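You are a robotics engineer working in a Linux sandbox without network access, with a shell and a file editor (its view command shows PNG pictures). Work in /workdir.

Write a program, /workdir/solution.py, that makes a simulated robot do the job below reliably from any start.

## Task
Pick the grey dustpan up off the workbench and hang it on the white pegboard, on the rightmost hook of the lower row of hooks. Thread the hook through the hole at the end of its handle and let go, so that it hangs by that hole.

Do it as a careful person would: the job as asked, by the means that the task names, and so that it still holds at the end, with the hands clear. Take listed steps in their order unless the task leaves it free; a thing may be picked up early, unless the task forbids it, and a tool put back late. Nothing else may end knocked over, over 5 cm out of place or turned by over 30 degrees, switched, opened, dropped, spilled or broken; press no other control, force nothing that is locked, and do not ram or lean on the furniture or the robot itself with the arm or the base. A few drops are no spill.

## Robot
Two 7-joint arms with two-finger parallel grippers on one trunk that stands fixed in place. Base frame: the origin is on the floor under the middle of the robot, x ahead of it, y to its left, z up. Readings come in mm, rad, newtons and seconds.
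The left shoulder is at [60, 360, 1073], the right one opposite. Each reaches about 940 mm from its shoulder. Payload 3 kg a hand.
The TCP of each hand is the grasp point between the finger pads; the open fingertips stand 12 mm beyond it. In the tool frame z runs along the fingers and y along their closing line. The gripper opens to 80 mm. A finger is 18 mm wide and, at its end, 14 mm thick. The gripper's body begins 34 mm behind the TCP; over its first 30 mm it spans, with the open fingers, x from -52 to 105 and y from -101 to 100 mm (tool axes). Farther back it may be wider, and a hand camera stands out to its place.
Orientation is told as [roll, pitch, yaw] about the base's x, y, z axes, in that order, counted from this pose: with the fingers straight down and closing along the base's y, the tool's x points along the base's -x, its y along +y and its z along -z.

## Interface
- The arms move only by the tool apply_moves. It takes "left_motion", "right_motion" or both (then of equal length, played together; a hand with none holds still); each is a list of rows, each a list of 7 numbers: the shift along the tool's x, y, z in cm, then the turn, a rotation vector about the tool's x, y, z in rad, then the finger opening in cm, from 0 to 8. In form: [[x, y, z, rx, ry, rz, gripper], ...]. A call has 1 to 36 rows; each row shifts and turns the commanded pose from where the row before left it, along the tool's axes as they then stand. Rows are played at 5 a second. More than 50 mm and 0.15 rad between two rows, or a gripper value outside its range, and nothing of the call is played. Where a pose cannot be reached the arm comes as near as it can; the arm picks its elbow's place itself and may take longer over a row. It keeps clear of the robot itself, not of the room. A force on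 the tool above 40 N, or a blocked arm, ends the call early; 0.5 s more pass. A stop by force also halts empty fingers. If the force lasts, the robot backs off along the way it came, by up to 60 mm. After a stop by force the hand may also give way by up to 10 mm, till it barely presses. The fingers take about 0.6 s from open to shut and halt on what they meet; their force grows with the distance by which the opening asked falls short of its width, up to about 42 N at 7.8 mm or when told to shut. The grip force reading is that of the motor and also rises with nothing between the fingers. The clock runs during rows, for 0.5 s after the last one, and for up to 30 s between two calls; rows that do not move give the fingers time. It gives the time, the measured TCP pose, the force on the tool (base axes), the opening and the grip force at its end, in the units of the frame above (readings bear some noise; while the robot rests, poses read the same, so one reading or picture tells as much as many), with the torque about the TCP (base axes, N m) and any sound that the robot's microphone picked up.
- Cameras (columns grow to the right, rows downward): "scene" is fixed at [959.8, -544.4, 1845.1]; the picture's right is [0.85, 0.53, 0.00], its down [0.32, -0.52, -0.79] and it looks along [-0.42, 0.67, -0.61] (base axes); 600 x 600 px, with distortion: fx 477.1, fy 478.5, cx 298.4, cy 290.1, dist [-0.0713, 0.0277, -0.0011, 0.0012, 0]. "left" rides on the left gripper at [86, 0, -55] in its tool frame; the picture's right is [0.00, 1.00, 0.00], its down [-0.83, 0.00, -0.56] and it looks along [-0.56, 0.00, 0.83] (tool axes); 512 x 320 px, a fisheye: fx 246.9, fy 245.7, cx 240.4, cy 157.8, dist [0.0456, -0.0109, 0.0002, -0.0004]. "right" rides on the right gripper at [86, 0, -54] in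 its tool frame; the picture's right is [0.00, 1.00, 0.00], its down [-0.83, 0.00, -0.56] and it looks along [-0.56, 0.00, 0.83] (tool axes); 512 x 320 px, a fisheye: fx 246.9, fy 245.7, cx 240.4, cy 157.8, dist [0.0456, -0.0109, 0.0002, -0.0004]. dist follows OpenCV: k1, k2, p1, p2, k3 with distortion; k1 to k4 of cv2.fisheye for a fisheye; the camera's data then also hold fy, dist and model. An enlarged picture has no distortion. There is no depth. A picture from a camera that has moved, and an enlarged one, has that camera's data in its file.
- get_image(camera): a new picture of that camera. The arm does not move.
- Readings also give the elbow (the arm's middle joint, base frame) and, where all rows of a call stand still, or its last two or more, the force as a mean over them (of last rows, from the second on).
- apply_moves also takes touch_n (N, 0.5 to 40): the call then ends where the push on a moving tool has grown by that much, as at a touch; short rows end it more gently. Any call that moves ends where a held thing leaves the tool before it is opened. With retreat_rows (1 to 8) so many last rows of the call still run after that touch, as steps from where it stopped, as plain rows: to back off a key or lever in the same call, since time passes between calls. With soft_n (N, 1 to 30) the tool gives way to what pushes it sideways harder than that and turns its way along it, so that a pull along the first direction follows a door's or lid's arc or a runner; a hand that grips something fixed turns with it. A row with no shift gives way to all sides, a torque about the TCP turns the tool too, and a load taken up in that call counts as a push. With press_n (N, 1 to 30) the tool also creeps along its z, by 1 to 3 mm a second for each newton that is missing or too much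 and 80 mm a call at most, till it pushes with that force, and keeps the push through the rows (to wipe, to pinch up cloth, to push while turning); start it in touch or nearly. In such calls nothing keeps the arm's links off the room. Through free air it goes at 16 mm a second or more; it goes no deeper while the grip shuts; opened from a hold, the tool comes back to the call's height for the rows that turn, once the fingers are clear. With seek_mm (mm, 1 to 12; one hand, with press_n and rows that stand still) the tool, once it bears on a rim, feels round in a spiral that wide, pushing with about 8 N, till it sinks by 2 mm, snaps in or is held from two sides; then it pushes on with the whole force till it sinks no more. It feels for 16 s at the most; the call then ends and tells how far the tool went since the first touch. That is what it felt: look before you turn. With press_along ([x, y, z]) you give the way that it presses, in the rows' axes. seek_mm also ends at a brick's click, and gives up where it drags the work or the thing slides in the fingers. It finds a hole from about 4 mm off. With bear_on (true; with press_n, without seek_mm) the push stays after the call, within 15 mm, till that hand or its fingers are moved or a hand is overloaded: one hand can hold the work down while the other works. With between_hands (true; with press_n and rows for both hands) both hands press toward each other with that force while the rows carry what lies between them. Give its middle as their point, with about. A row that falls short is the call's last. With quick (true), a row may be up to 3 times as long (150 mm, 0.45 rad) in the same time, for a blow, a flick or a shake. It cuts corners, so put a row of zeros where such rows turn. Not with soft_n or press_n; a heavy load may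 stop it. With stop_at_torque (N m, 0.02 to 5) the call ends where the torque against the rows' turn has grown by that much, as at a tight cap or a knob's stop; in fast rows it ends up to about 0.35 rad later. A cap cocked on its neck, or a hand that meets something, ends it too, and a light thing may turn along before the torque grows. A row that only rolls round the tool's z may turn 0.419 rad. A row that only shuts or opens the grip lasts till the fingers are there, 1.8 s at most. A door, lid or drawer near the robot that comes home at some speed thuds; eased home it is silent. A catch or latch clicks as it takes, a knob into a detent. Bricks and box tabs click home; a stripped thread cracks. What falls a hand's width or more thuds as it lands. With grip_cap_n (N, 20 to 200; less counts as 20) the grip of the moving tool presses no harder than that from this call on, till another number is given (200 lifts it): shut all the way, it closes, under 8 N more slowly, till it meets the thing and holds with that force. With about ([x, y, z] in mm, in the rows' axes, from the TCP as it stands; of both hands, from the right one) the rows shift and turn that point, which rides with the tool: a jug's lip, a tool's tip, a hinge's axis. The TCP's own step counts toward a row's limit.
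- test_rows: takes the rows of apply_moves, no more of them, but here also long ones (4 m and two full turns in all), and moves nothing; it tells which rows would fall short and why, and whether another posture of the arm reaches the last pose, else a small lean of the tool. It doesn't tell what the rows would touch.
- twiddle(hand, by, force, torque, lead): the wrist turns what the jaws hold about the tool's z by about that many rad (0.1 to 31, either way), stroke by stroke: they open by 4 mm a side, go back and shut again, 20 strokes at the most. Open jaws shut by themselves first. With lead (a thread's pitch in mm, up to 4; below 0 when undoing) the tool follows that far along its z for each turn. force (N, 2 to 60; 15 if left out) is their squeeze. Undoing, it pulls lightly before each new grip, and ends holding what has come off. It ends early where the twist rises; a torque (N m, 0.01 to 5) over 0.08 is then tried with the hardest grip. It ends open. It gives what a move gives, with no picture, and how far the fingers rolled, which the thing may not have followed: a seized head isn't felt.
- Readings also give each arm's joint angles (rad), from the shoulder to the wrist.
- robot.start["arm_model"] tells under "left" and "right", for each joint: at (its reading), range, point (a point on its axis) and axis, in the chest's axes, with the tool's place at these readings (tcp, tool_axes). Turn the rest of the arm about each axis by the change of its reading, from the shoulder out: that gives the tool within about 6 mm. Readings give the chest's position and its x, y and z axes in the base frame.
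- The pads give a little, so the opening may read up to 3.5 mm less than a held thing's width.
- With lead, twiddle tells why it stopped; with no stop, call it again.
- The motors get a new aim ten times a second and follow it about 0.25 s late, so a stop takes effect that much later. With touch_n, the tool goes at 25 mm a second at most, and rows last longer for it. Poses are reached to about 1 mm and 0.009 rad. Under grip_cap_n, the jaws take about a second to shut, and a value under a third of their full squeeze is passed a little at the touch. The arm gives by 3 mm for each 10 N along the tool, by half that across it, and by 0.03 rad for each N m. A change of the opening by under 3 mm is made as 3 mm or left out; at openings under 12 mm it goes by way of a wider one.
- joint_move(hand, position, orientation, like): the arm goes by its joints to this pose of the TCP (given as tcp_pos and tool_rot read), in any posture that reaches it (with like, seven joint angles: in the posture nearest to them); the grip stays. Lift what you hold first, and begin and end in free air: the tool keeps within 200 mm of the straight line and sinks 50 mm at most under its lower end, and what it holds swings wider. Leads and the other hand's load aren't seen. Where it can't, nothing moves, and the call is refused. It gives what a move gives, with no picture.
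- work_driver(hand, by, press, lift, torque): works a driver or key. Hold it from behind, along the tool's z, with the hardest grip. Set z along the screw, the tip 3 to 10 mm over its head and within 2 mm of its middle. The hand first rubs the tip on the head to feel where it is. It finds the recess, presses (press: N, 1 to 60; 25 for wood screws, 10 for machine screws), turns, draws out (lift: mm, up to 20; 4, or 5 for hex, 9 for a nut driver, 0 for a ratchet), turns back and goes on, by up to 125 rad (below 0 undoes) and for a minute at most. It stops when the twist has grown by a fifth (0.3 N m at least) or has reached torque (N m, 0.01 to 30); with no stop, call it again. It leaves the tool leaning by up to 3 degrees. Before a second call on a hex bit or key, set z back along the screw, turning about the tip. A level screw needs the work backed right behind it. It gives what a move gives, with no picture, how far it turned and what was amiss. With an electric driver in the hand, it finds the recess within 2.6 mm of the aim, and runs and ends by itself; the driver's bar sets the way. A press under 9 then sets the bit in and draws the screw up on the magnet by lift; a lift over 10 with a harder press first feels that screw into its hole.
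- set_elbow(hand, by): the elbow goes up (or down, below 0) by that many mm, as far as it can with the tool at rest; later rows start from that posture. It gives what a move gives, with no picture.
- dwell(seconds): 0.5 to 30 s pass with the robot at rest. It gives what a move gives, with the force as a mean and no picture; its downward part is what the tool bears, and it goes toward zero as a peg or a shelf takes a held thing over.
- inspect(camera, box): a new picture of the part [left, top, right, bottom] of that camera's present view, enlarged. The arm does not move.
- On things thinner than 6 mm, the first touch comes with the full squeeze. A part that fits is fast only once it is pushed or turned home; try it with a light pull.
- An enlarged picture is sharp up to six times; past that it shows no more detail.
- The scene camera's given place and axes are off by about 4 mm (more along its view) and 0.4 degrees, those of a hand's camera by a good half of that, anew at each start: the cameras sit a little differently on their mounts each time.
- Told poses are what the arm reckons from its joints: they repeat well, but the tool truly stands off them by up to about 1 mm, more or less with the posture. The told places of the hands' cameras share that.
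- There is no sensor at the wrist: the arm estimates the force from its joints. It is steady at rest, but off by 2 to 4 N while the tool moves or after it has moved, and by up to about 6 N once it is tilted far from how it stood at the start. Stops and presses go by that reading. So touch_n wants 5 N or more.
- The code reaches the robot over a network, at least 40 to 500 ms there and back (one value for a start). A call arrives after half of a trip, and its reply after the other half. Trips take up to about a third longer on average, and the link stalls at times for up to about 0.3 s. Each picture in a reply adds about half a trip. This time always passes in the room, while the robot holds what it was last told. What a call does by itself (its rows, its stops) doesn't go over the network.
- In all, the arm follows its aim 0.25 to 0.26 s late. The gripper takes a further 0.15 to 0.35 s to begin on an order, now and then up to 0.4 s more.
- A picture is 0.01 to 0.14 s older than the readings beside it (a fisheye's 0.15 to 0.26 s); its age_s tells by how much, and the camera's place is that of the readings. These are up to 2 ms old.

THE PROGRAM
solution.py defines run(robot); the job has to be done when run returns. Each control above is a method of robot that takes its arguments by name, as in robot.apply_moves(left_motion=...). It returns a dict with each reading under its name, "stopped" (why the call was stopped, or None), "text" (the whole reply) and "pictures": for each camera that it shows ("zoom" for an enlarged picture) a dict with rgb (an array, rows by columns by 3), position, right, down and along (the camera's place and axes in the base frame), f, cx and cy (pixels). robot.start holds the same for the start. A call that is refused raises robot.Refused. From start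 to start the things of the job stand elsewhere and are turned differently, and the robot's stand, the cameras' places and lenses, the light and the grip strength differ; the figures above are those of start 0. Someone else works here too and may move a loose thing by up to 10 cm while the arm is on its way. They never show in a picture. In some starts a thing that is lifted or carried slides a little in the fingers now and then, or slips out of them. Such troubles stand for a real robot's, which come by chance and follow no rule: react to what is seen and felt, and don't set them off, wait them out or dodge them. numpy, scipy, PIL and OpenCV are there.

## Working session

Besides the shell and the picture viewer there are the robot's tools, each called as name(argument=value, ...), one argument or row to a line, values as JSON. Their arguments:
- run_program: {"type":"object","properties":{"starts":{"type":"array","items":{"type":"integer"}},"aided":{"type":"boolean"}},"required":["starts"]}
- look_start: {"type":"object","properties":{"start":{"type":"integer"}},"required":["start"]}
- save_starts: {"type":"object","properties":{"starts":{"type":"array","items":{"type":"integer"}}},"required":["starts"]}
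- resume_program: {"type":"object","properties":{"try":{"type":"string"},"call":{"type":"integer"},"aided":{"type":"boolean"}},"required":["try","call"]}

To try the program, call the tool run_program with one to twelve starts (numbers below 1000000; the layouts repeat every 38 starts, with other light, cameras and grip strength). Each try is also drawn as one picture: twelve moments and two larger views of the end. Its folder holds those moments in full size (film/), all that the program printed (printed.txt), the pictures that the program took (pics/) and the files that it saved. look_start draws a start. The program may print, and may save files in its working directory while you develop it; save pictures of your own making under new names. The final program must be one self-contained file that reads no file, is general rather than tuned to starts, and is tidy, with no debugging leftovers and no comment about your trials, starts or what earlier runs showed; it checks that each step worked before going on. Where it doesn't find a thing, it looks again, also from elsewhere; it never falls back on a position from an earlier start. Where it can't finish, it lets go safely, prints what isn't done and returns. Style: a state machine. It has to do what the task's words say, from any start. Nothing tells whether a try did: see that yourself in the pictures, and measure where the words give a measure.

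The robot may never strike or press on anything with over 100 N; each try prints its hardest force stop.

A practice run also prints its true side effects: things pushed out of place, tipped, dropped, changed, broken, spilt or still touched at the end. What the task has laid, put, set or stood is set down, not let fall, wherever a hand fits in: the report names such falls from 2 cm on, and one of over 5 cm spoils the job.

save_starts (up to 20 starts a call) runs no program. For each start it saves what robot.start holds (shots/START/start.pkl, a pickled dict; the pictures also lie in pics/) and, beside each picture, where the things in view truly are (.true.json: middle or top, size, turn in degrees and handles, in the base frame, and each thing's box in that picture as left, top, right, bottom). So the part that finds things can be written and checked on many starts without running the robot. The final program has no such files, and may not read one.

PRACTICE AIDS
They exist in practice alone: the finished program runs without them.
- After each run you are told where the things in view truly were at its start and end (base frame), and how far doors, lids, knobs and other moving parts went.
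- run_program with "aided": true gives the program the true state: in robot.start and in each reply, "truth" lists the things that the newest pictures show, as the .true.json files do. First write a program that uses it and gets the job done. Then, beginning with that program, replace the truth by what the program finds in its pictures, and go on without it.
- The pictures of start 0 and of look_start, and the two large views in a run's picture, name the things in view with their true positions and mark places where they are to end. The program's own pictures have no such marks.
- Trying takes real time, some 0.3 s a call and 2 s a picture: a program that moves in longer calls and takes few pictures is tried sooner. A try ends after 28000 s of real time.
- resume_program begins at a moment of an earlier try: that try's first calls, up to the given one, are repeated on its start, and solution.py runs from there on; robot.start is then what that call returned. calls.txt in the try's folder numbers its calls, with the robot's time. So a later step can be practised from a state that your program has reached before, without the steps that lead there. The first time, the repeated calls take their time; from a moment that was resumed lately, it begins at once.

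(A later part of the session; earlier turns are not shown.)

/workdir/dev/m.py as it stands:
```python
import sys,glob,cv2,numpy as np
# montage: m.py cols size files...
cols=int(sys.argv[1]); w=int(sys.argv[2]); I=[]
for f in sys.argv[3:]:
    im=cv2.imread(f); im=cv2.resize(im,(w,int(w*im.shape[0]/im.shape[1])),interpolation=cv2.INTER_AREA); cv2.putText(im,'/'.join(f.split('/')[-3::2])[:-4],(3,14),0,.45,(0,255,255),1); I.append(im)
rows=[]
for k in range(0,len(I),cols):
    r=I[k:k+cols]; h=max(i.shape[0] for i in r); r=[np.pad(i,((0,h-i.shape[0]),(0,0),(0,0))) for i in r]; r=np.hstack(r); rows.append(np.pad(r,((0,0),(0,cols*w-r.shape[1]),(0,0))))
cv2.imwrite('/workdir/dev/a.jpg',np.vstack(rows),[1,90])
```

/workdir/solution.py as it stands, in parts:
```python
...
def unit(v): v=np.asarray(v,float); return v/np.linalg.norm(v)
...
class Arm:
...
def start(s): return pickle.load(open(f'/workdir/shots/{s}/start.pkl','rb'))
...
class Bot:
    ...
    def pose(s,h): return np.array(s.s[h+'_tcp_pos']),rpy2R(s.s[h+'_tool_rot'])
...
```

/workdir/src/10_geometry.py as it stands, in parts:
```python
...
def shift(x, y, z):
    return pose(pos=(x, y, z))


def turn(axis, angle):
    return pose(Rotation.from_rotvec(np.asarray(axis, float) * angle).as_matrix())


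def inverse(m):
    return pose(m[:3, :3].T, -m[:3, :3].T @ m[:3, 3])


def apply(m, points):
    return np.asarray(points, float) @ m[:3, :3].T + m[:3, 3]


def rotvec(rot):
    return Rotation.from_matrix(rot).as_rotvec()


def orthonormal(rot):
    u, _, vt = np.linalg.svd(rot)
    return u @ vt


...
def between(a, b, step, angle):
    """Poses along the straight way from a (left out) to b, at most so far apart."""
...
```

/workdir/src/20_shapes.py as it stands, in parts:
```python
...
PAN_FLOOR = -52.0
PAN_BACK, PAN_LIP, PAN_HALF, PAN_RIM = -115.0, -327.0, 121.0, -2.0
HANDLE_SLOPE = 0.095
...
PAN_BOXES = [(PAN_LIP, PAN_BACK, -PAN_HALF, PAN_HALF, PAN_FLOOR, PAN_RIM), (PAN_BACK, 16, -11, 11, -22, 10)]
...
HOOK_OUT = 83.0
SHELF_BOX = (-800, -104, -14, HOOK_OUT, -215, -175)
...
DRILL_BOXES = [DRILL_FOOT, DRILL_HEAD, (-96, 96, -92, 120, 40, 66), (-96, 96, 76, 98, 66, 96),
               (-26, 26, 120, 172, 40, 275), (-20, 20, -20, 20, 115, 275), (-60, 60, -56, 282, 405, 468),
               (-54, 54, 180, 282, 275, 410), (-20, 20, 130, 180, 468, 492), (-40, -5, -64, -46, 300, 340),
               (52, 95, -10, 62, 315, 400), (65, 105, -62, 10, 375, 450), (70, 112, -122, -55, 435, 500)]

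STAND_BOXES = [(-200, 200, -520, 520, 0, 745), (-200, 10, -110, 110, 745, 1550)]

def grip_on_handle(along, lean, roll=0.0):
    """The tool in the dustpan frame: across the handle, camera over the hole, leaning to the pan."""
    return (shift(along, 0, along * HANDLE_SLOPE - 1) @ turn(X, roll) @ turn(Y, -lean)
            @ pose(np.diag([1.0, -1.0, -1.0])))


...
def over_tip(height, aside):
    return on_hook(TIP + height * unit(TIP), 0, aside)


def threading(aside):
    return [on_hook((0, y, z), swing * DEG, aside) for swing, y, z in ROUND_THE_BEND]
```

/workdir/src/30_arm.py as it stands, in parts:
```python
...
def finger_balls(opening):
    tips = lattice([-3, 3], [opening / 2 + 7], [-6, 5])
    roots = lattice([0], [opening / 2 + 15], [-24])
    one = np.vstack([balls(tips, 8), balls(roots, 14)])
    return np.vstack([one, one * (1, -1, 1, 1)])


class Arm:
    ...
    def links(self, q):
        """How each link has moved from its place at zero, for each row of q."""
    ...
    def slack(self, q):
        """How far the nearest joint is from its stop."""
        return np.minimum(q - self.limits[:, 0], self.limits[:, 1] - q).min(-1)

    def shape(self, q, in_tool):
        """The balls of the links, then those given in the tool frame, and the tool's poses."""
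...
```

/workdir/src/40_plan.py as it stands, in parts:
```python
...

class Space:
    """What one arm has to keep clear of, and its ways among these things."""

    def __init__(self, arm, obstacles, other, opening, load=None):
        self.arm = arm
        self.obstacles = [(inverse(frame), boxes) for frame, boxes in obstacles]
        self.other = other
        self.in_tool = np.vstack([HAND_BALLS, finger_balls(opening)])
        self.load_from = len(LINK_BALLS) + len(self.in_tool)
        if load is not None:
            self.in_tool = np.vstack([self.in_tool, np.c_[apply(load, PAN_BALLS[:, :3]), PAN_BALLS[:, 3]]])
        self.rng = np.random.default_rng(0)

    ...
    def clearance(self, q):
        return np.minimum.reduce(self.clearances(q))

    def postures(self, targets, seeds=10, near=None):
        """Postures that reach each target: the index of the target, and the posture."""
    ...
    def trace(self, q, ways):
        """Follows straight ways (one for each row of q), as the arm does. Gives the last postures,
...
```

View /workdir/dev/a.jpg

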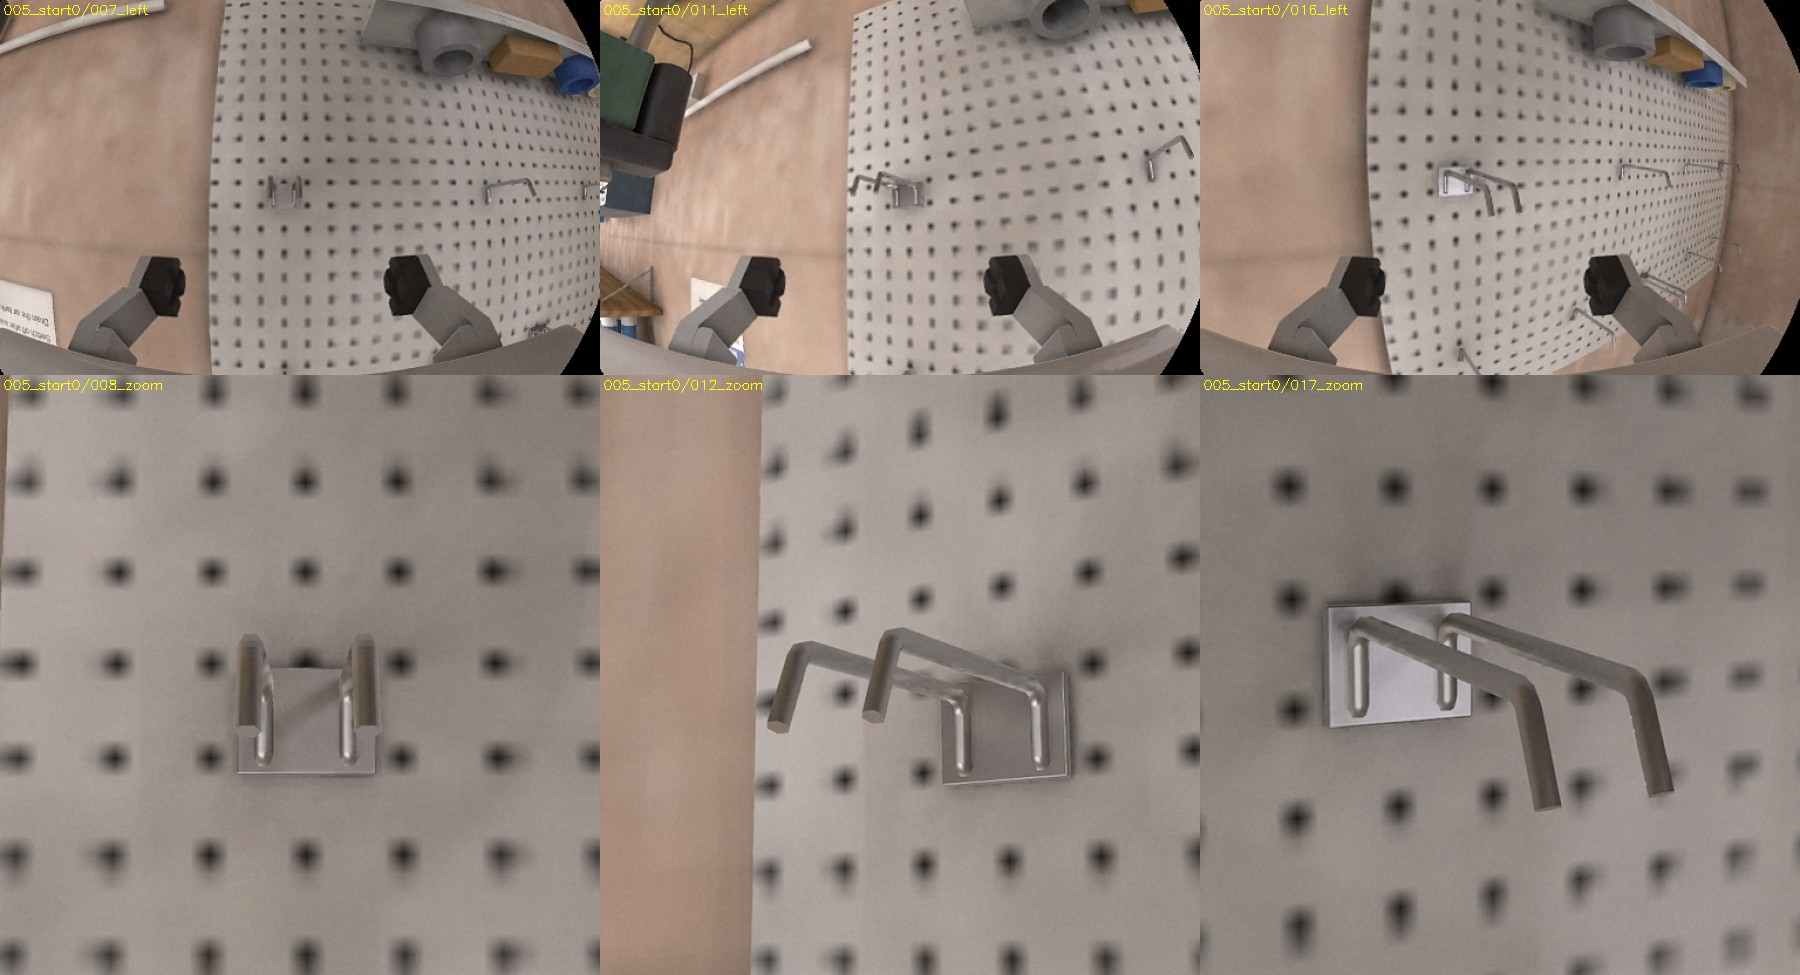

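```bash
cd /workdir && python - <<'E'
import re
s=open('src/20_shapes.py').read()
s=s.replace("PAN_BACK, PAN_LIP, PAN_HALF, PAN_RIM = -115.0, -327.0, 121.0, -2.0","PAN_BACK, PAN_LIP, PAN_HALF, PAN_RIM = -112.5, -327.0, 122.0, -2.0")
s=s.replace("STAND_BOXES = [(-200, 200, -520, 520, 0, 745), (-200, 10, -110, 110, 745, 1550)]",
"""# Base frame: the robot's own stand, and the space behind and beside it that it has no view of.
STAND_BOXES = [(-200, 200, -520, 520, 0, 745), (-200, 10, -110, 110, 745, 1550)]
UNSEEN_BOXES = [(-2000, -330, -2000, 2000, 0, 3000), (-2000, 250, 730, 2000, 0, 3000),
                (-2000, 2000, -2000, -760, 0, 3000)]""")
open('src/20_shapes.py','w').write(s)
s=open('src/40_plan.py').read()
s+='''
    def route(self, start, goal):
        """Postures from start to goal whose straight joins keep clear of everything, or None."""
        ends = self.clearance(np.array([start, goal]))
        parts = (np.arange(6) + 0.5)[:, None] / 6

        def cost(vias):
            paths = np.concatenate([np.tile(start, (len(vias), 1, 1)), vias, np.tile(goal, (len(vias), 1, 1))], 1)
            steps = np.diff(paths, axis=1)
            lengths = np.linalg.norm(steps, axis=2)
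            q = (paths[:, :-1, None] + parts * steps[:, :, None]).reshape(-1, 7)
            short = np.maximum(WIDE_BERTH - self.clearance(q), 0) / 15
            trouble = (short ** 2 + self.tipping(q)).reshape(len(vias), -1, len(parts)).mean(2)
            return (lengths ** 2).sum(1) * 4 / max(np.linalg.norm(goal - start), 0.5) + (trouble * (lengths + 0.2)).sum(1)

        def clear(path):
            q = np.vstack([np.linspace(a, b, 2 + int(np.abs(b - a).max() / 0.02)) for a, b in zip(path, path[1:])])
            needed = np.minimum.reduce([np.full(len(q), LEAST_BERTH),
                                        ends[0] - 3 + 40 * np.abs(q - start).max(1),
                                        ends[1] - 3 + 40 * np.abs(q - goal).max(1)])
            return (self.clearance(q) > needed).all()

        straight = np.linspace(start, goal, 25)
        if (self.clearance(straight).min() > min(WIDE_BERTH, ends.min() - 3)
                and not self.tipping(straight).any() and clear([start, goal])):
            return np.array([start, goal])
        best = np.linspace(start, goal, 5)[1:-1]
        reach = np.clip(np.linalg.norm(goal - start) / 4, 0.15, 0.6)
        for attempt in range(18):
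            spread = reach * (1, 0.5, 0.25)[attempt % 3]
            noise = self.rng.normal(size=(24, 1, 7)) * [[0.7], [1], [0.7]] + 0.5 * self.rng.normal(size=(24, 3, 7))
            tried = np.clip(best + spread * noise * self.rng.uniform(0, 1, (24, 1, 7)),
                            self.arm.limits[:, 0] + 0.08, self.arm.limits[:, 1] - 0.08)
            tried[0] = best
            best = tried[cost(tried).argmin()]
            path = np.vstack([start, best, goal])
            if attempt >= 5 and attempt % 3 == 2 and clear(path):
                return path
        return None

    def tipping(self, q):
        """A cost for holding the load far off level."""
        if self.load is None:
            return np.zeros(len(q))
        up = (self.arm.links(q)[:, 6] @ self.arm.tool @ self.load)[:, 2, 2]
        return np.maximum(0.7 - up, 0) * 5
'''
s=s.replace("        self.other = other\n","        self.other = other\n        self.load = load\n")
s=s.replace("class Space:","WIDE_BERTH, LEAST_BERTH = 50.0, 18.0\n\n\nclass Space:")
open('src/40_plan.py','w').write(s)
E
cat > src/50_camera.py <<'E'


# ------------------------------------------------------------------ pictures

HAND_EYE = pose(orthonormal(np.array([[0, 1, 0], [-0.83, 0, -0.56], [-0.56, 0, 0.83]]).T), (86, 0, -55))


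class View:
    """One picture with its camera. The camera's x is the picture's right and its z the line of sight."""

    def __init__(self, picture):
        self.rgb = np.asarray(picture["rgb"], np.float32)
        self.size = np.array(self.rgb.shape[1::-1])
        axes = np.array([picture["right"], picture["down"], picture["along"]], float)
        self.pose = pose(orthonormal(axes.T), picture["position"])
        self.focal = np.array([picture["f"], picture.get("fy") or picture["f"]])
        self.centre = np.array([picture["cx"], picture["cy"]])
        self.fisheye = picture.get("model") == "fisheye"
        self.dist = np.zeros(5) if picture.get("dist") is None else np.array(picture["dist"], float)

    @property
    def place(self):
        return self.pose[:3, 3]

    def project(self, points):
        local = (np.asarray(points, float) - self.place) @ self.pose[:3, :3]
        across, depth = local[..., :2], local[..., 2:]
        if self.fisheye:
            radius = np.linalg.norm(across, axis=-1, keepdims=True) + 1e-9
            angle = np.minimum(np.arctan2(radius, depth), 1.7)
            flat = across / radius * angle * np.polyval([*self.dist[3::-1], 1], angle ** 2)
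        else:
            flat = np.where(depth > 1, across / np.maximum(depth, 1), 30.0)
            if self.dist.any():
                k1, k2, p1, p2, k3 = self.dist
                x, y = flat[..., :1], flat[..., 1:]
                square = np.minimum(x * x + y * y, 2)
                flat = (flat * np.polyval([k3, k2, k1, 1], square) + 2 * flat * (p1 * y + p2 * x)
                        + square * (p2, p1))
        return flat * self.focal + self.centre

    def rays(self, pixels):
        pixels = np.asarray(pixels, float).reshape(-1, 1, 2)
        matrix = np.array([[self.focal[0], 0, self.centre[0]], [0, self.focal[1], self.centre[1]], [0, 0, 1]])
        undistort = cv2.fisheye.undistortPoints if self.fisheye else cv2.undistortPoints
        flat = undistort(pixels, matrix, self.dist).reshape(-1, 2)
        return unit(np.c_[flat, np.ones(len(flat))] @ self.pose[:3, :3].T)

    def inside(self, pixels, margin=1):
        return ((pixels >= margin) & (pixels <= self.size - 1 - margin)).all(-1)

    def shows(self, points, margin=1):
        return self.inside(self.project(points), margin)


def sample(image, pixels):
    """The image's values at pixels, in an array of their shape."""
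    flat = pixels.reshape(-1, 2).astype(np.float32)
    padded = np.resize(flat, (len(flat) // 1024 + 1, 1024, 2))
    values = cv2.remap(image, padded, None, cv2.INTER_LINEAR, borderMode=cv2.BORDER_REPLICATE)
    return values.reshape(-1, *image.shape[2:])[:len(flat)].reshape(pixels.shape[:-1] + image.shape[2:])


def looking_at(target, place, up):
    """The tool's pose that has its camera at place, facing target, with the camera's side toward up."""
    along = unit(np.asarray(target, float) - place)
    right = unit(np.cross(along, up))
    return pose(np.array([right, np.cross(along, right), along]).T, place) @ inverse(HAND_EYE)
E
cat > src/70_rig.py <<'E'


# ------------------------------------------------------------------ the robot

class Setback(Exception):
    """A step has not worked."""


class Dropped(Setback):
    """The dustpan has left the fingers."""


class Rig:
    """The robot's controls in terms of poses, with the latest readings."""

    def __init__(self, robot):
        self.robot = robot
        self.reading = robot.start
        self.arms = {hand: Arm(robot.start, hand) for hand in HANDS}
        self.aim = {hand: self.tool(hand) for hand in HANDS}
        self.opening = dict.fromkeys(HANDS, 80.0)

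    def tool(self, hand):
        rot = Rotation.from_euler("xyz", self.reading[hand + "_tool_rot"]).as_matrix() @ FINGERS_DOWN
        return pose(rot, self.reading[hand + "_tcp_pos"])

    def joints(self, hand):
        return np.array(self.reading[hand + "_joint angles"])

    def width(self, hand):
        return self.reading[hand + "_gripper_width"]

    def force(self, hand):
        return np.array(self.reading[hand + "_ft_force"])

    def rest(self, seconds):
        self.reading = self.robot.dwell(seconds=seconds)

    def follow(self, hand, poses, **options):
        """Plays one row for each pose. False if the arm was stopped or fell short."""
        steps = [inverse(a) @ b for a, b in zip([self.aim[hand], *poses], poses)]
        rows = [[float(v) for v in (*step[:3, 3] / 10, *rotvec(step[:3, :3]), self.opening[hand] / 10)]
                for step in steps]
        for first in range(0, len(rows), 36):
            self.reading = self.robot.apply_moves(**{hand + "_motion": rows[first:first + 36]}, **options)
            self.aim[hand] = poses[min(first + 36, len(rows)) - 1]
            dist, angle = gap(self.aim[hand], self.tool(hand))
            if self.reading["stopped"] or dist > 12 or angle > 0.12:
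                print("stopped:", self.reading["stopped"], dist, angle)  # DEV
                self.aim[hand] = self.tool(hand)
                return False
        return True

    def glide(self, hand, target, step=30, angle=0.1, **options):
        return self.follow(hand, between(self.aim[hand], target, step, angle), **options)

    def set_fingers(self, hand, opening):
        self.opening[hand] = opening
        self.follow(hand, [self.aim[hand]] * 3)

    def swing(self, hand, path, target):
        """Goes along a path of postures that ends at the target pose. False if it did not get there."""
        arm = self.arms[hand]
        pieces = np.vstack([np.linspace(a, b, 2 + int(np.abs(b - a).max() / 0.55))[1:]
                            for a, b in zip(path, path[1:])])
        poses = [*(arm.links(pieces[:-1])[:, 6] @ arm.tool), target]
        for posture, goal in zip(pieces, poses):
            angles = Rotation.from_matrix(goal[:3, :3] @ FINGERS_DOWN).as_euler("xyz")
            try:
                self.reading = self.robot.joint_move(hand=hand, position=goal[:3, 3].tolist(),
                                                     orientation=angles.tolist(), like=posture.tolist())
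            except self.robot.Refused as refusal:
                print("refused", refusal)  # DEV
                return False
            self.aim[hand] = self.tool(hand)
            if self.reading["stopped"] or np.abs(self.joints(hand) - posture).max() > 0.2:
                print("swing stopped:", self.reading["stopped"], self.joints(hand), posture)  # DEV
                return False
        return True

    def picture(self, camera):
        return View(self.robot.get_image(camera=camera)["pictures"][camera])

    def enlarge(self, camera, whole, points, least=54):
        """An enlarged picture of the square round these points, given a whole one of the same view."""
        pixels = np.clip(whole.project(points), 0, whole.size)
        side = min(max(np.ptp(pixels, axis=0).max(), least), whole.size.min())
        corner = np.clip((pixels.min(0) + pixels.max(0) - side) / 2, 0, whole.size - side)
        box = [int(v) for v in (*corner, *(corner + side))]
        return View(self.robot.inspect(camera=camera, box=box)["pictures"]["zoom"])
E
cat > dev/aided.py <<'E'


GRIPS = [(along, lean * DEG) for along in (-70, -60, -78) for lean in (15, 5, 25)]
HOVER = 90.0
class Job:
    def __init__(self, robot):
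        self.rig = Rig(robot)
        T={t['name']:t for t in robot.start['truth']}
        self.T=T
        self.read_truth()
    def read_truth(self):
        for t in self.rig.robot.get_image(camera='scene').get('truth',[]): self.T[t['name']]=t
        h=self.T['bottom right pegboard hook']; room=pose(pos=(*h['top'][:2],0))@turn(Z,h['yaw']*DEG)
        self.hook=room@shift(11,-26.7,1401); self.drill=room@shift(432,-319,880)
        d=self.T['dustpan']; c=d['centre']; self.pan=pose(pos=(c[0],c[1],932))@turn(Z,d['yaw']*DEG+np.pi)@shift(157,0,0)
    def space(self, hand, opening, load=None, pan=True, hooks=True):
        rig=self.rig; other=HANDS[hand=='left']
        c,r,_=rig.arms[other].shape(rig.joints(other),np.vstack([HAND_BALLS,finger_balls(80)]))
        wall=[SHELF_BOX,(-2000,2000,HOOK_OUT-3,400,-1400,1000)]
        if hooks: wall.append((-800,60,-14,HOOK_OUT,-215,500))
        obs=[(self.drill,DRILL_BOXES),(self.hook,wall),(np.eye(4),STAND_BOXES+UNSEEN_BOXES+[(200,2000,-2000,2000,0,880)])]
        if pan and load is None: obs.append((self.pan,PAN_BOXES))
        return Space(rig.arms[hand],obs,np.c_[c[0],r],opening,load)
    def travel(self,hand,target,goals=None,load=None):
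        rig=self.rig
        for attempt in range(3):
            sp=self.space(hand,rig.width(hand),load); q=rig.joints(hand); t0=time.time()
            if goals is None:
                _,g=sp.postures([target],24,q); sc=np.minimum(sp.clearance(g),50)/25+np.minimum(sp.arm.slack(g),.3)*5-np.linalg.norm(g-q,axis=1); g=g[np.argsort(-sc)]
            else: g=goals
            for goal in g[:3]:
                path=sp.route(q,goal)
                print('route',None if path is None else len(path),np.round(goal-q,2),round(time.time()-t0,1))
                if path is not None: break
            else: raise Setback('no route')
            if rig.swing(hand,path,target): return
            if load is not None and rig.width(hand)<10: raise Dropped()
        raise Setback('travel')
    def hang_options(self,hand,grip,aside):
        sp=self.space(hand,22,inverse(grip),hooks=False); sp.other=np.array([[0,0,0,1.]])
        way=[self.hook@p@grip for p in [START(aside),over_tip(15,aside)]+threading(aside)]
        way=np.array(way+[way[-1]@shift(0,0,-50)])
        _,q=sp.postures(way[:1],30)
        if not len(q): return q,np.zeros(0)
        _,sl,rm=sp.trace(q,np.tile(way,(len(q),1,1,1)))
        return q,np.minimum.reduce([sl*100,rm[0]-15,np.full(len(q),25)])
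    def pick_options(self,hand):
        sp=self.space(hand,40,pan=False); sp.other=np.array([[0,0,0,1.]])
        tg=[self.pan@grip_on_handle(*g) for g in GRIPS]
        idx,q=sp.postures(tg,24)
        if not len(q): return idx,q,np.zeros(0)
        ways=np.array([[shift(0,0,z)@tg[i] for z in np.linspace(0,HOVER,4)[1:]] for i in idx])
        q,sl,rm=sp.trace(q,ways)
        return idx,q,np.minimum.reduce([sl*100,rm[0]-15,rm[1]*1.5,np.full(len(q),25)])
def START(aside): return shift(0,-45,15)@over_tip(35,aside)
import time
def run(robot):
    np.set_printoptions(precision=2,suppress=True,linewidth=170)
    j=Job(robot); rig=j.rig; aside=12*DEG
    sc={h:max([-99,*j.hang_options(h,grip_on_handle(-70,5*DEG),aside)[1],*j.hang_options(h,grip_on_handle(-70,25*DEG),aside)[1]]) for h in HANDS}
    hand=max(sc,key=sc.get); other=HANDS[hand=='left']; print(sc)
    j.travel(other,pose(FINGERS_DOWN,(330,440 if other=='left' else -440,1450)))
    for attempt in range(5):
      try:
        j.read_truth()
        idx,q,s=j.pick_options(hand); best=None
        for i in set(idx):
            grip=grip_on_handle(*GRIPS[i]); hq,hs=j.hang_options(hand,grip,aside)
            if not len(hq): continue
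            pq,ps=q[idx==i],s[idx==i]
            tot=np.minimum(ps[:,None],hs[None])+.2*(ps[:,None]+hs[None])-2*np.linalg.norm(pq[:,None]-hq[None],axis=2)-np.linalg.norm(pq-rig.joints(hand),axis=1)[:,None]-.5*i
            a,b=np.unravel_index(tot.argmax(),tot.shape)
            if best is None or tot[a,b]>best[0]: best=(tot[a,b],i,pq[a],hq[b],ps[a],hs[b])
        print(best); _,i,pq,hq,_,_=best; grip=grip_on_handle(*GRIPS[i])
        rig.set_fingers(hand,80)
        j.travel(hand,shift(0,0,HOVER)@j.pan@grip,[pq])
        w=rig.picture(hand); rig.enlarge(hand,w,apply(j.pan,[(20,0,0),(-130,0,0)]))
        old=j.pan; j.read_truth()
        if gap(old,j.pan)[0]>5: print('moved',gap(old,j.pan)); continue
        rig.set_fingers(hand,40)
        rig.glide(hand,shift(0,0,25)@j.pan@grip,20)
        w=rig.picture(hand); rig.enlarge(hand,w,apply(j.pan,[(20,0,0),(-130,0,0)]))
        rig.glide(hand,j.pan@grip,8,touch_n=10)
        rig.set_fingers(hand,0); print('width',rig.width(hand),rig.force(hand))
        w=rig.picture(hand); rig.enlarge(hand,w,apply(j.pan,[(20,0,0),(-40,0,0)]))
        if not rig.glide(hand,shift(0,0,HOVER)@j.pan@grip,15): print('lost at',rig.tool(hand)[:3,3]); raise Dropped()
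        w=rig.picture(hand); rig.enlarge(hand,w,apply(rig.tool(hand)@inverse(grip),[(20,0,0),(-40,0,0)]))
        j.travel(hand,j.hook@START(aside)@grip,[hq],inverse(grip))
        w=rig.picture(hand); rig.enlarge(hand,w,apply(rig.tool(hand)@inverse(grip),[(20,0,0),(-40,0,0)]))
        rig.glide(hand,j.hook@over_tip(20,aside)@grip,10)
        w=rig.picture(hand); rig.enlarge(hand,w,apply(rig.tool(hand)@inverse(grip),[(20,0,0),(-40,0,0)]))
        rig.rest(.5)
        break
      except Dropped:
        print('dropped at',rig.tool(hand)[:3,3]); rig.rest(2)
    print('t',rig.reading['time_s'])
E
cat src/*.py dev/aided.py > solution.py
```

```text
(no output)
```

run_program(
  starts=[0,5,12],
  aided=true,
)

```text
start 0: the program ran to its end; ended at 42 s after 36 calls; force stops 0; side effects: dustpan is still touched; picture: runs/014_start0/film.png
truly, at the start (base frame, mm): dustpan middle [494.0, -1.0, 912.0], turned 106.0 degrees; bottom right pegboard hook top [698.0, 602.0, 1403.0], turned -45.0 degrees
truly, at the end (base frame, mm): dustpan middle [608.0, 450.0, 1350.0], turned -122.0 degrees; bottom right pegboard hook top [698.0, 602.0, 1403.0], turned -45.0 degrees; cloth tape reel middle [564.0, 747.0, 1232.0], turned -45.0 degrees; cork block middle [465.0, 846.0, 1223.0], turned -38.0 degrees
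truly, parts that move: borer switch turns from -12 (shut) to 12 (open) degrees: -12 at the start, -12 to -12 on the way, -12 at the end; borer feed lever turns from 0 (shut) to 80 (open) degrees: -0 at the start, -0 to -0 on the way, -0 at the end; borer spindle slides from 0 (shut) to 55 (open) mm: -0 at the start, -0 to -0 on the way, -0 at the end
{'left': np.float64(25.0), 'right': -99}
route 2 [-0.1  -0.94 -0.64  0.98 -0.26 -0.12 -0.79] 0.0
(np.float64(27.343611569160146), np.int64(0), array([-0.44,  0.75,  1.36,  1.94, -0.8 ,  0.9 , -3.19]), array([-1.07, -0.33,  0.79,  1.62, -0.18,  1.17, -2.35]), np.float64(25.0), np.float64(25.0))
route 5 [-0.52  1.24  1.38  0.5  -0.79 -1.29 -3.25] 0.5
width 22.0 [-0.2  0.   0.4]
route 5 [-0.62 -1.07 -0.57 -0.33  0.61  0.28  0.85] 0.8
t 42.0

start 5: the program ran to its end; ended at 35 s after 36 calls; force stops 0; side effects: dustpan is still touched; picture: runs/014_start5/film.png
truly, at the start (base frame, mm): dustpan middle [511.0, -99.0, 912.0], turned 173.0 degrees; bottom right pegboard hook top [663.0, 566.0, 1403.0], turned -45.0 degrees; borer feed lever middle [775.0, -50.0, 1298.0], turned to -0.0 degrees (shut 0.0, open 80.0); borer switch middle [692.0, 16.0, 1200.0], turned to -12.0 degrees (shut -12.0, open 12.0)
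truly, at the end (base frame, mm): dustpan middle [598.0, 447.0, 1316.0], turned -115.0 degrees; bottom right pegboard hook top [663.0, 566.0, 1403.0], turned -45.0 degrees; cloth tape reel middle [528.0, 712.0, 1232.0], turned -45.0 degrees; cork block middle [429.0, 811.0, 1223.0], turned -38.0 degrees
truly, parts that move: borer feed lever turns from 0 (shut) to 80 (open) degrees: -0 at the start, -0 to -0 on the way, -0 at the end; borer switch turns from -12 (shut) to 12 (open) degrees: -12 at the start, -12 to -12 on the way, -12 at the end; borer spindle slides from 0 (shut) to 55 (open) mm: -0 at the start, -0 to -0 on the way, -0 at the end
{'left': np.float64(25.0), 'right': -99}
route 2 [-0.06 -0.45 -0.1  -0.02 -0.07  0.46 -0.18] 0.0
(np.float64(29.869267331028524), np.int64(0), array([ 0.29,  0.52,  0.55,  1.63, -0.54,  0.91, -2.21]), array([-0.22, -0.32,  0.19,  1.7 , -0.47,  1.27, -2.13]), np.float64(25.0), np.float64(25.0))
route 5 [ 0.19  1.04  0.6   0.17 -0.51 -1.3  -2.25] 0.7
width 22.0 [ 1.8  1.2 -1.7]
route 5 [-0.5  -0.83 -0.37  0.07  0.06  0.36  0.09] 0.7
t 34.8

start 12: the program ran to its end; ended at 38 s after 35 calls; force stops 0; side effects: dustpan is still touched; picture: runs/014_start12/film.png
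truly, at the start (base frame, mm): dustpan middle [440.0, -260.0, 912.0], turned -174.0 degrees; bottom right pegboard hook top [819.0, -69.0, 1403.0], turned -90.0 degrees; borer switch middle [450.0, -478.0, 1200.0], turned to -12.0 degrees (shut -12.0, open 12.0); borer feed lever middle [463.0, -583.0, 1298.0], turned to -0.0 degrees (shut 0.0, open 80.0)
truly, at the end (base frame, mm): dustpan middle [647.0, -112.0, 1350.0], turned -167.0 degrees; bottom right pegboard hook top [819.0, -69.0, 1403.0], turned -90.0 degrees; cloth tape reel middle [827.0, 130.0, 1232.0], turned -90.0 degrees; cork block middle [827.0, 270.0, 1223.0], turned -83.0 degrees; fifty millimetre screws drawer middle [430.0, 814.0, 1286.0], slid to 0.0 (shut 0.0, open 125.0); nuts drawer middle [315.0, 814.0, 1224.0], slid to 0.0 (shut 0.0, open 125.0); wing nuts drawer middle [430.0, 814.0, 1224.0], slid to 0.0 (shut 0.0, open 125.0)
truly, parts that move: borer switch turns from -12 (shut) to 12 (open) degrees: -12 at the start, -12 to -12 on the way, -12 at the end; borer feed lever turns from 0 (shut) to 80 (open) degrees: -0 at the start, -0 to -0 on the way, -0 at the end; fifty millimetre screws drawer slides from 0 (shut) to 125 (open) mm: 0 at the start, 0 to 0 on the way, 0 at the end; nuts drawer slides from 0 (shut) to 125 (open) mm: 0 at the start, 0 to 0 on the way, 0 at the end; wing nuts drawer slides from 0 (shut) to 125 (open) mm: 0 at the start, 0 to 0 on the way, 0 at the end; borer spindle slides from 0 (shut) to 55 (open) mm: -0 at the start, -0 to -0 on the way, -0 at the end
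{'left': -99, 'right': np.float64(25.0)}
route 2 [-0.02 -0.56 -0.59  0.6  -0.29 -0.08 -0.7 ] 0.0
(np.float64(28.356605439431853), np.int64(0), array([ 0.6 , -0.25, -0.37,  2.57, -0.23,  0.56, -2.84]), array([ 0.7 ,  0.06, -0.24,  1.33, -0.26,  1.09, -2.85]), np.float64(25.0), np.float64(25.0))
route 2 [ 0.31  0.15 -0.46  1.19 -0.27 -1.61 -3.24] 0.1
width 21.8 [-0.5 -1.7  0.6]
route 5 [ 0.1   0.31  0.14 -1.24 -0.04  0.53 -0.01] 0.9
t 38.2
```

```bash
cd /workdir && ls runs/014_start0/pics/*.png | tr '\n' ' '; python dev/m.py 6 320 $(ls runs/014_start0/pics/*_left.png | tail -6) $(ls runs/014_start0/pics/*_zoom.png) $(ls runs/014_start12/pics/*_right.png | tail -6) $(ls runs/014_start12/pics/*_zoom.png); cat runs/014_start0/calls.txt | cut -c1-200 | tail -25
```

```text
runs/014_start0/pics/000_left.png runs/014_start0/pics/000_right.png runs/014_start0/pics/000_scene.png runs/014_start0/pics/001_scene.png runs/014_start0/pics/004_scene.png runs/014_start0/pics/015_left.png runs/014_start0/pics/016_zoom.png runs/014_start0/pics/017_scene.png runs/014_start0/pics/020_left.png runs/014_start0/pics/021_zoom.png runs/014_start0/pics/025_left.png runs/014_start0/pics/026_zoom.png runs/014_start0/pics/028_left.png runs/014_start0/pics/029_zoom.png runs/014_start0/pics/035_left.png runs/014_start0/pics/036_zoom.png runs/014_start0/pics/039_left.png runs/014_start0/pics/040_zoom.png 12 18.6 s joint_move
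13 18.9 s get_image
14 19.2 s inspect
15 19.5 s get_image
16 21.6 s apply_moves
17 23.1 s apply_moves
18 23.3 s get_image
19 23.7 s inspect
20 25.5 s apply_moves
21 27.2 s apply_moves
22 27.4 s get_image
23 27.8 s inspect
24 29.8 s apply_moves
25 30.0 s get_image
26 30.4 s inspect
27 32.7 s joint_move
28 34.2 s joint_move
29 35.8 s joint_move
30 37.5 s joint_move
31 37.7 s get_image
32 38.0 s inspect
33 40.1 s apply_moves
34 40.3 s get_image
35 40.6 s inspect
36 42.0 s dwell
```

View /workdir/dev/a.jpg

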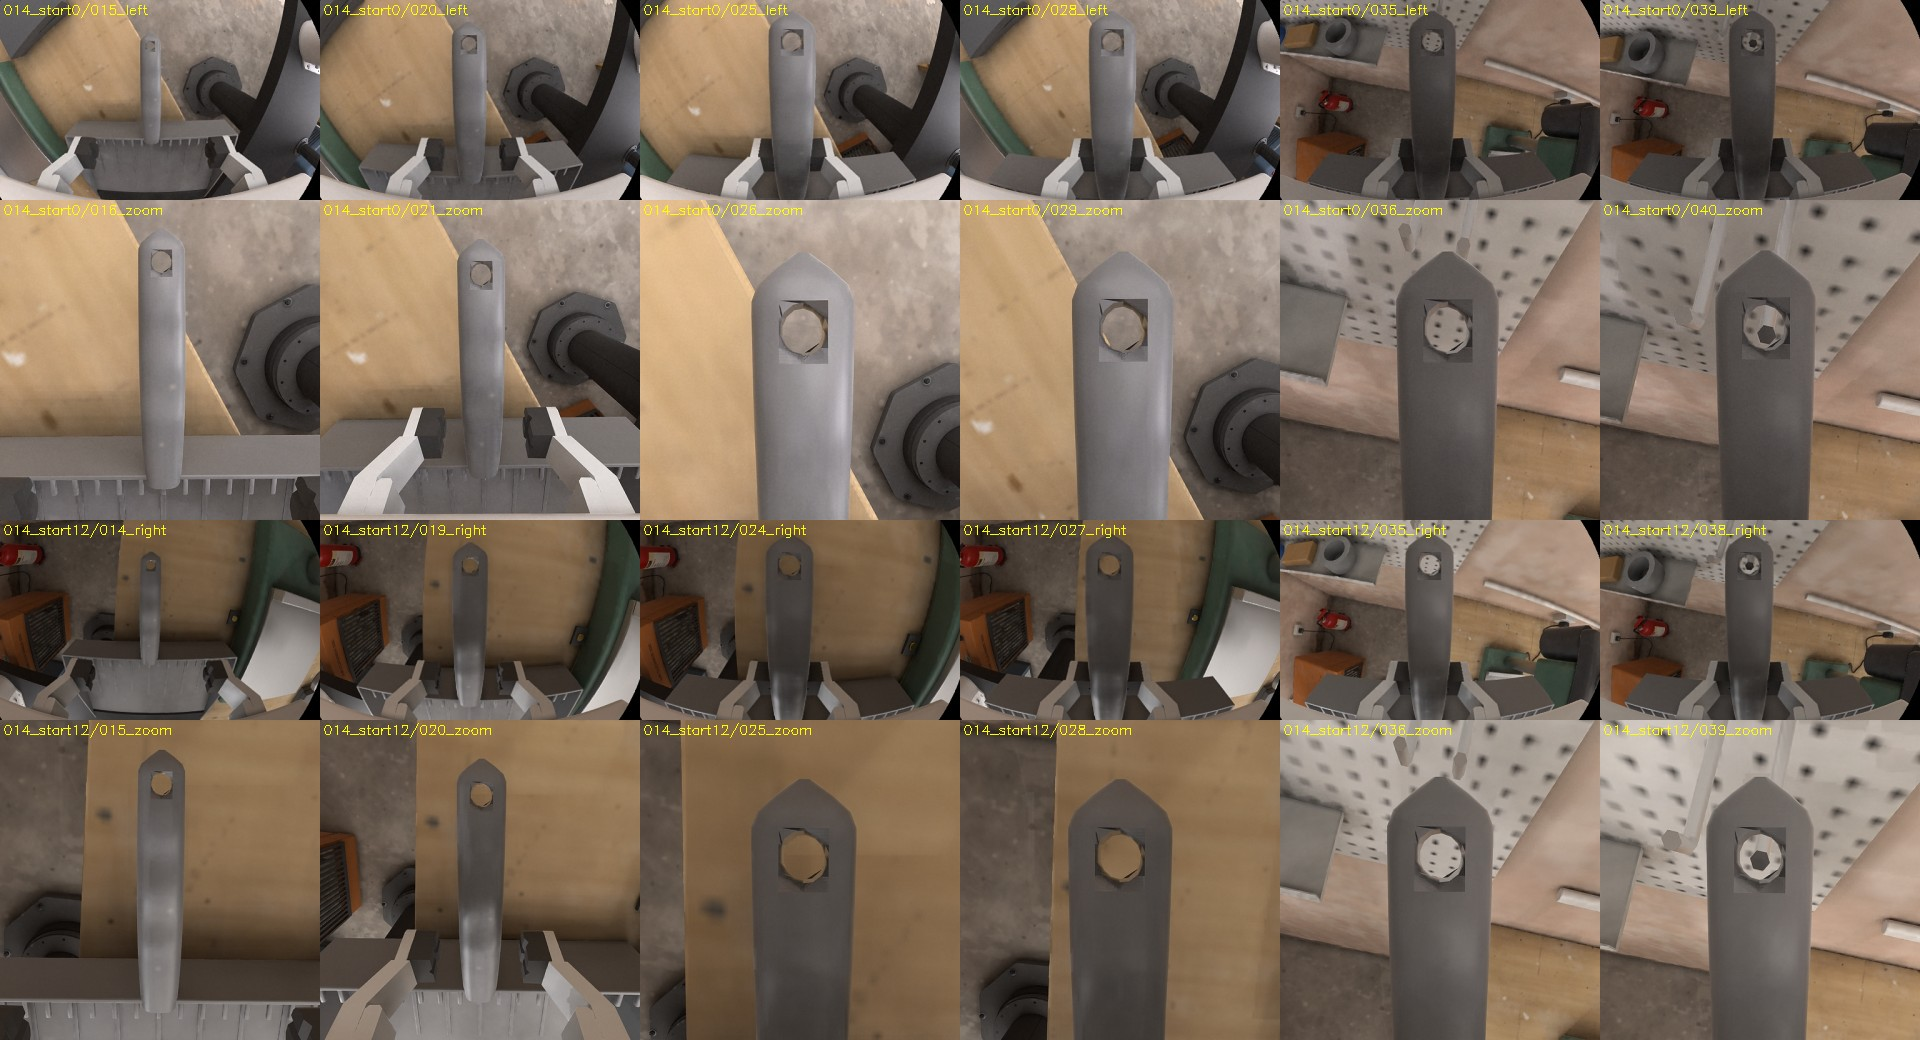

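```bash
cd /workdir && python - <<'E'
s=open('dev/aided.py').read()
s=s[:s.index('def run(robot)')]
open('dev/aided0.py','w').write(s)
E
cat > dev/x.py <<'E'
def run(robot):
    np.set_printoptions(precision=2,suppress=True,linewidth=170)
    rig=Rig(robot); aside=12*DEG; hand='left' if rig.width('left')<40 else 'right'; rig.opening[hand]=0
    grip=grip_on_handle(-70,15*DEG)
    hook=rig.tool(hand)@inverse(over_tip(20,aside)@grip); hook=pose(pos=hook[:3,3])@turn(Z,round(np.arctan2(hook[1,0],hook[0,0])/DEG/45)*45*DEG)
    def say(n): print(n,(inverse(hook)@rig.tool(hand)@inverse(grip))[:3,3],'F',rig.force(hand)@hook[:3,:3],rig.reading[hand+'_ft_torque'],rig.width(hand))
    def look():
        w=rig.picture(hand); rig.enlarge(hand,w,apply(rig.tool(hand)@inverse(grip),[(20,0,0),(-40,0,0)]))
    for h in (12,6,0,-5):
        rig.glide(hand,hook@over_tip(h,aside)@grip,3); say(h)
    look()
    for i,p in enumerate(threading(aside)):
        rig.glide(hand,hook@p@grip,3,.04); say(i)
        if i%3==2: look()
    s=rig.picture('scene'); rig.enlarge('scene',s,apply(hook,[(0,0,60),(0,0,-380)]))
    rig.set_fingers(hand,28); say('open28'); look()
    rig.set_fingers(hand,50); say('open'); look()
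    rig.rest(1)
    rig.enlarge('scene',s,apply(hook,[(0,0,60),(0,0,-380)]))
    rig.glide(hand,rig.aim[hand]@shift(0,0,-50),10); say('back'); look()
    rig.glide(hand,hook@shift(0,-100,0)@inverse(hook)@rig.aim[hand],20); say('back'); rig.picture(hand)
    rig.rest(3); rig.enlarge('scene',s,apply(hook,[(0,0,60),(0,0,-380)]))
E
cat src/*.py dev/x.py > solution.py
```

```text
(no output)
```

resume_program(
  try="014_start0",
  call=36,
)

```text
start 0: the program ran to its end; ended at 80 s after 38 calls; force stops 0; side effects: none; picture: runs/015_start0/film.png
truly, at the start (base frame, mm): dustpan middle [494.0, -1.0, 912.0], turned 106.0 degrees; bottom right pegboard hook top [698.0, 602.0, 1403.0], turned -45.0 degrees
truly, at the end (base frame, mm): dustpan middle [706.0, 576.0, 1243.0], turned -111.0 degrees; bottom right pegboard hook top [698.0, 602.0, 1403.0], turned -45.0 degrees; cloth tape reel middle [564.0, 747.0, 1232.0], turned -45.0 degrees; cork block middle [465.0, 846.0, 1223.0], turned -38.0 degrees
truly, parts that move: borer switch turns from -12 (shut) to 12 (open) degrees: -12 at the start, -12 to -12 on the way, -12 at the end; borer feed lever turns from 0 (shut) to 80 (open) degrees: -0 at the start, -0 to -0 on the way, -0 at the end; borer spindle slides from 0 (shut) to 55 (open) mm: -0 at the start, -0 to -0 on the way, -0 at the end
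12 [ -0.45 -14.69  28.55] F [-0.64  0.78 -2.5 ] [0.32, 0.12, 0.01] 22.0
6 [  0.11 -11.87  22.55] F [-0.42  1.84 -1.8 ] [0.26, 0.05, -0.13] 22.0
0 [-0.19 -8.45 17.03] F [-0.42  1.41 -0.2 ] [0.21, 0.16, 0.15] 22.0
-5 [-0.15 -6.68 13.15] F [-0.    1.56 -0.4 ] [0.08, 0.1, 0.11] 22.0
0 [-0.05 -4.5   9.03] F [ 0.49  0.35 -2.1 ] [0.4, 0.03, -0.03] 22.0
1 [-0.58 -3.91  6.22] F [-0.64  1.06 -1.6 ] [0.18, 0.14, -0.09] 22.0
2 [ 0.11 -1.93  5.2 ] F [-0.28 -0.71 -1.  ] [0.22, 0.18, 0.05] 22.0
3 [ 0.45 -1.78  3.93] F [ 2.05 -0.64 -0.9 ] [0.41, 0.06, 0.21] 22.0
4 [0.22 0.48 2.72] F [ 1.63 -0.78  0.6 ] [0.3, 0.14, 0.2] 22.0
5 [0.18 2.63 1.69] F [ 2.05 -2.05  0.  ] [0.35, 0.17, 0.15] 22.0
6 [-0.53  4.67  1.2 ] F [ 0.42 -1.98 -0.4 ] [0.15, 0.28, 0.07] 22.0
7 [0.15 9.37 0.07] F [ 0.71 -0.57  0.1 ] [-0.07, 0.38, 0.01] 22.0
8 [-0.07 21.37  0.16] F [ 0.71 -1.13 -2.5 ] [0.16, 0.02, 0.1] 22.0
open28 [-0.41 21.19 -0.25] F [-0.07 -2.19  0.4 ] [-0.02, 0.19, 0.19] 28.1
open [-0.48 21.26 -0.25] F [ 0.78 -2.05  0.3 ] [-0.03, 0.17, 0.18] 50.1
back [  2.7  -28.73  -4.75] F [ 0.57 -0.42  1.3 ] [0.17, 0.21, 0.19] 50.1
back [   2.96 -128.18   -6.05] F [ 1.48 -0.78  1.3 ] [0.15, 0.15, 0.27] 50.1
```

```bash
cd /workdir && ls runs/015_start0/pics/*.png | tr '\n' ' '; python dev/m.py 6 320 $(ls runs/015_start0/pics/*_zoom.png) $(ls runs/015_start0/pics/*_left.png | tail -8)
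```

```text
runs/015_start0/pics/050_left.png runs/015_start0/pics/051_zoom.png runs/015_start0/pics/055_left.png runs/015_start0/pics/057_zoom.png runs/015_start0/pics/062_left.png runs/015_start0/pics/063_zoom.png runs/015_start0/pics/068_left.png runs/015_start0/pics/069_zoom.png runs/015_start0/pics/070_scene.png runs/015_start0/pics/071_zoom.png runs/015_start0/pics/073_left.png runs/015_start0/pics/074_zoom.png runs/015_start0/pics/076_left.png runs/015_start0/pics/077_zoom.png runs/015_start0/pics/080_zoom.png runs/015_start0/pics/082_left.png runs/015_start0/pics/083_zoom.png runs/015_start0/pics/086_left.png runs/015_start0/pics/088_zoom.png 
```

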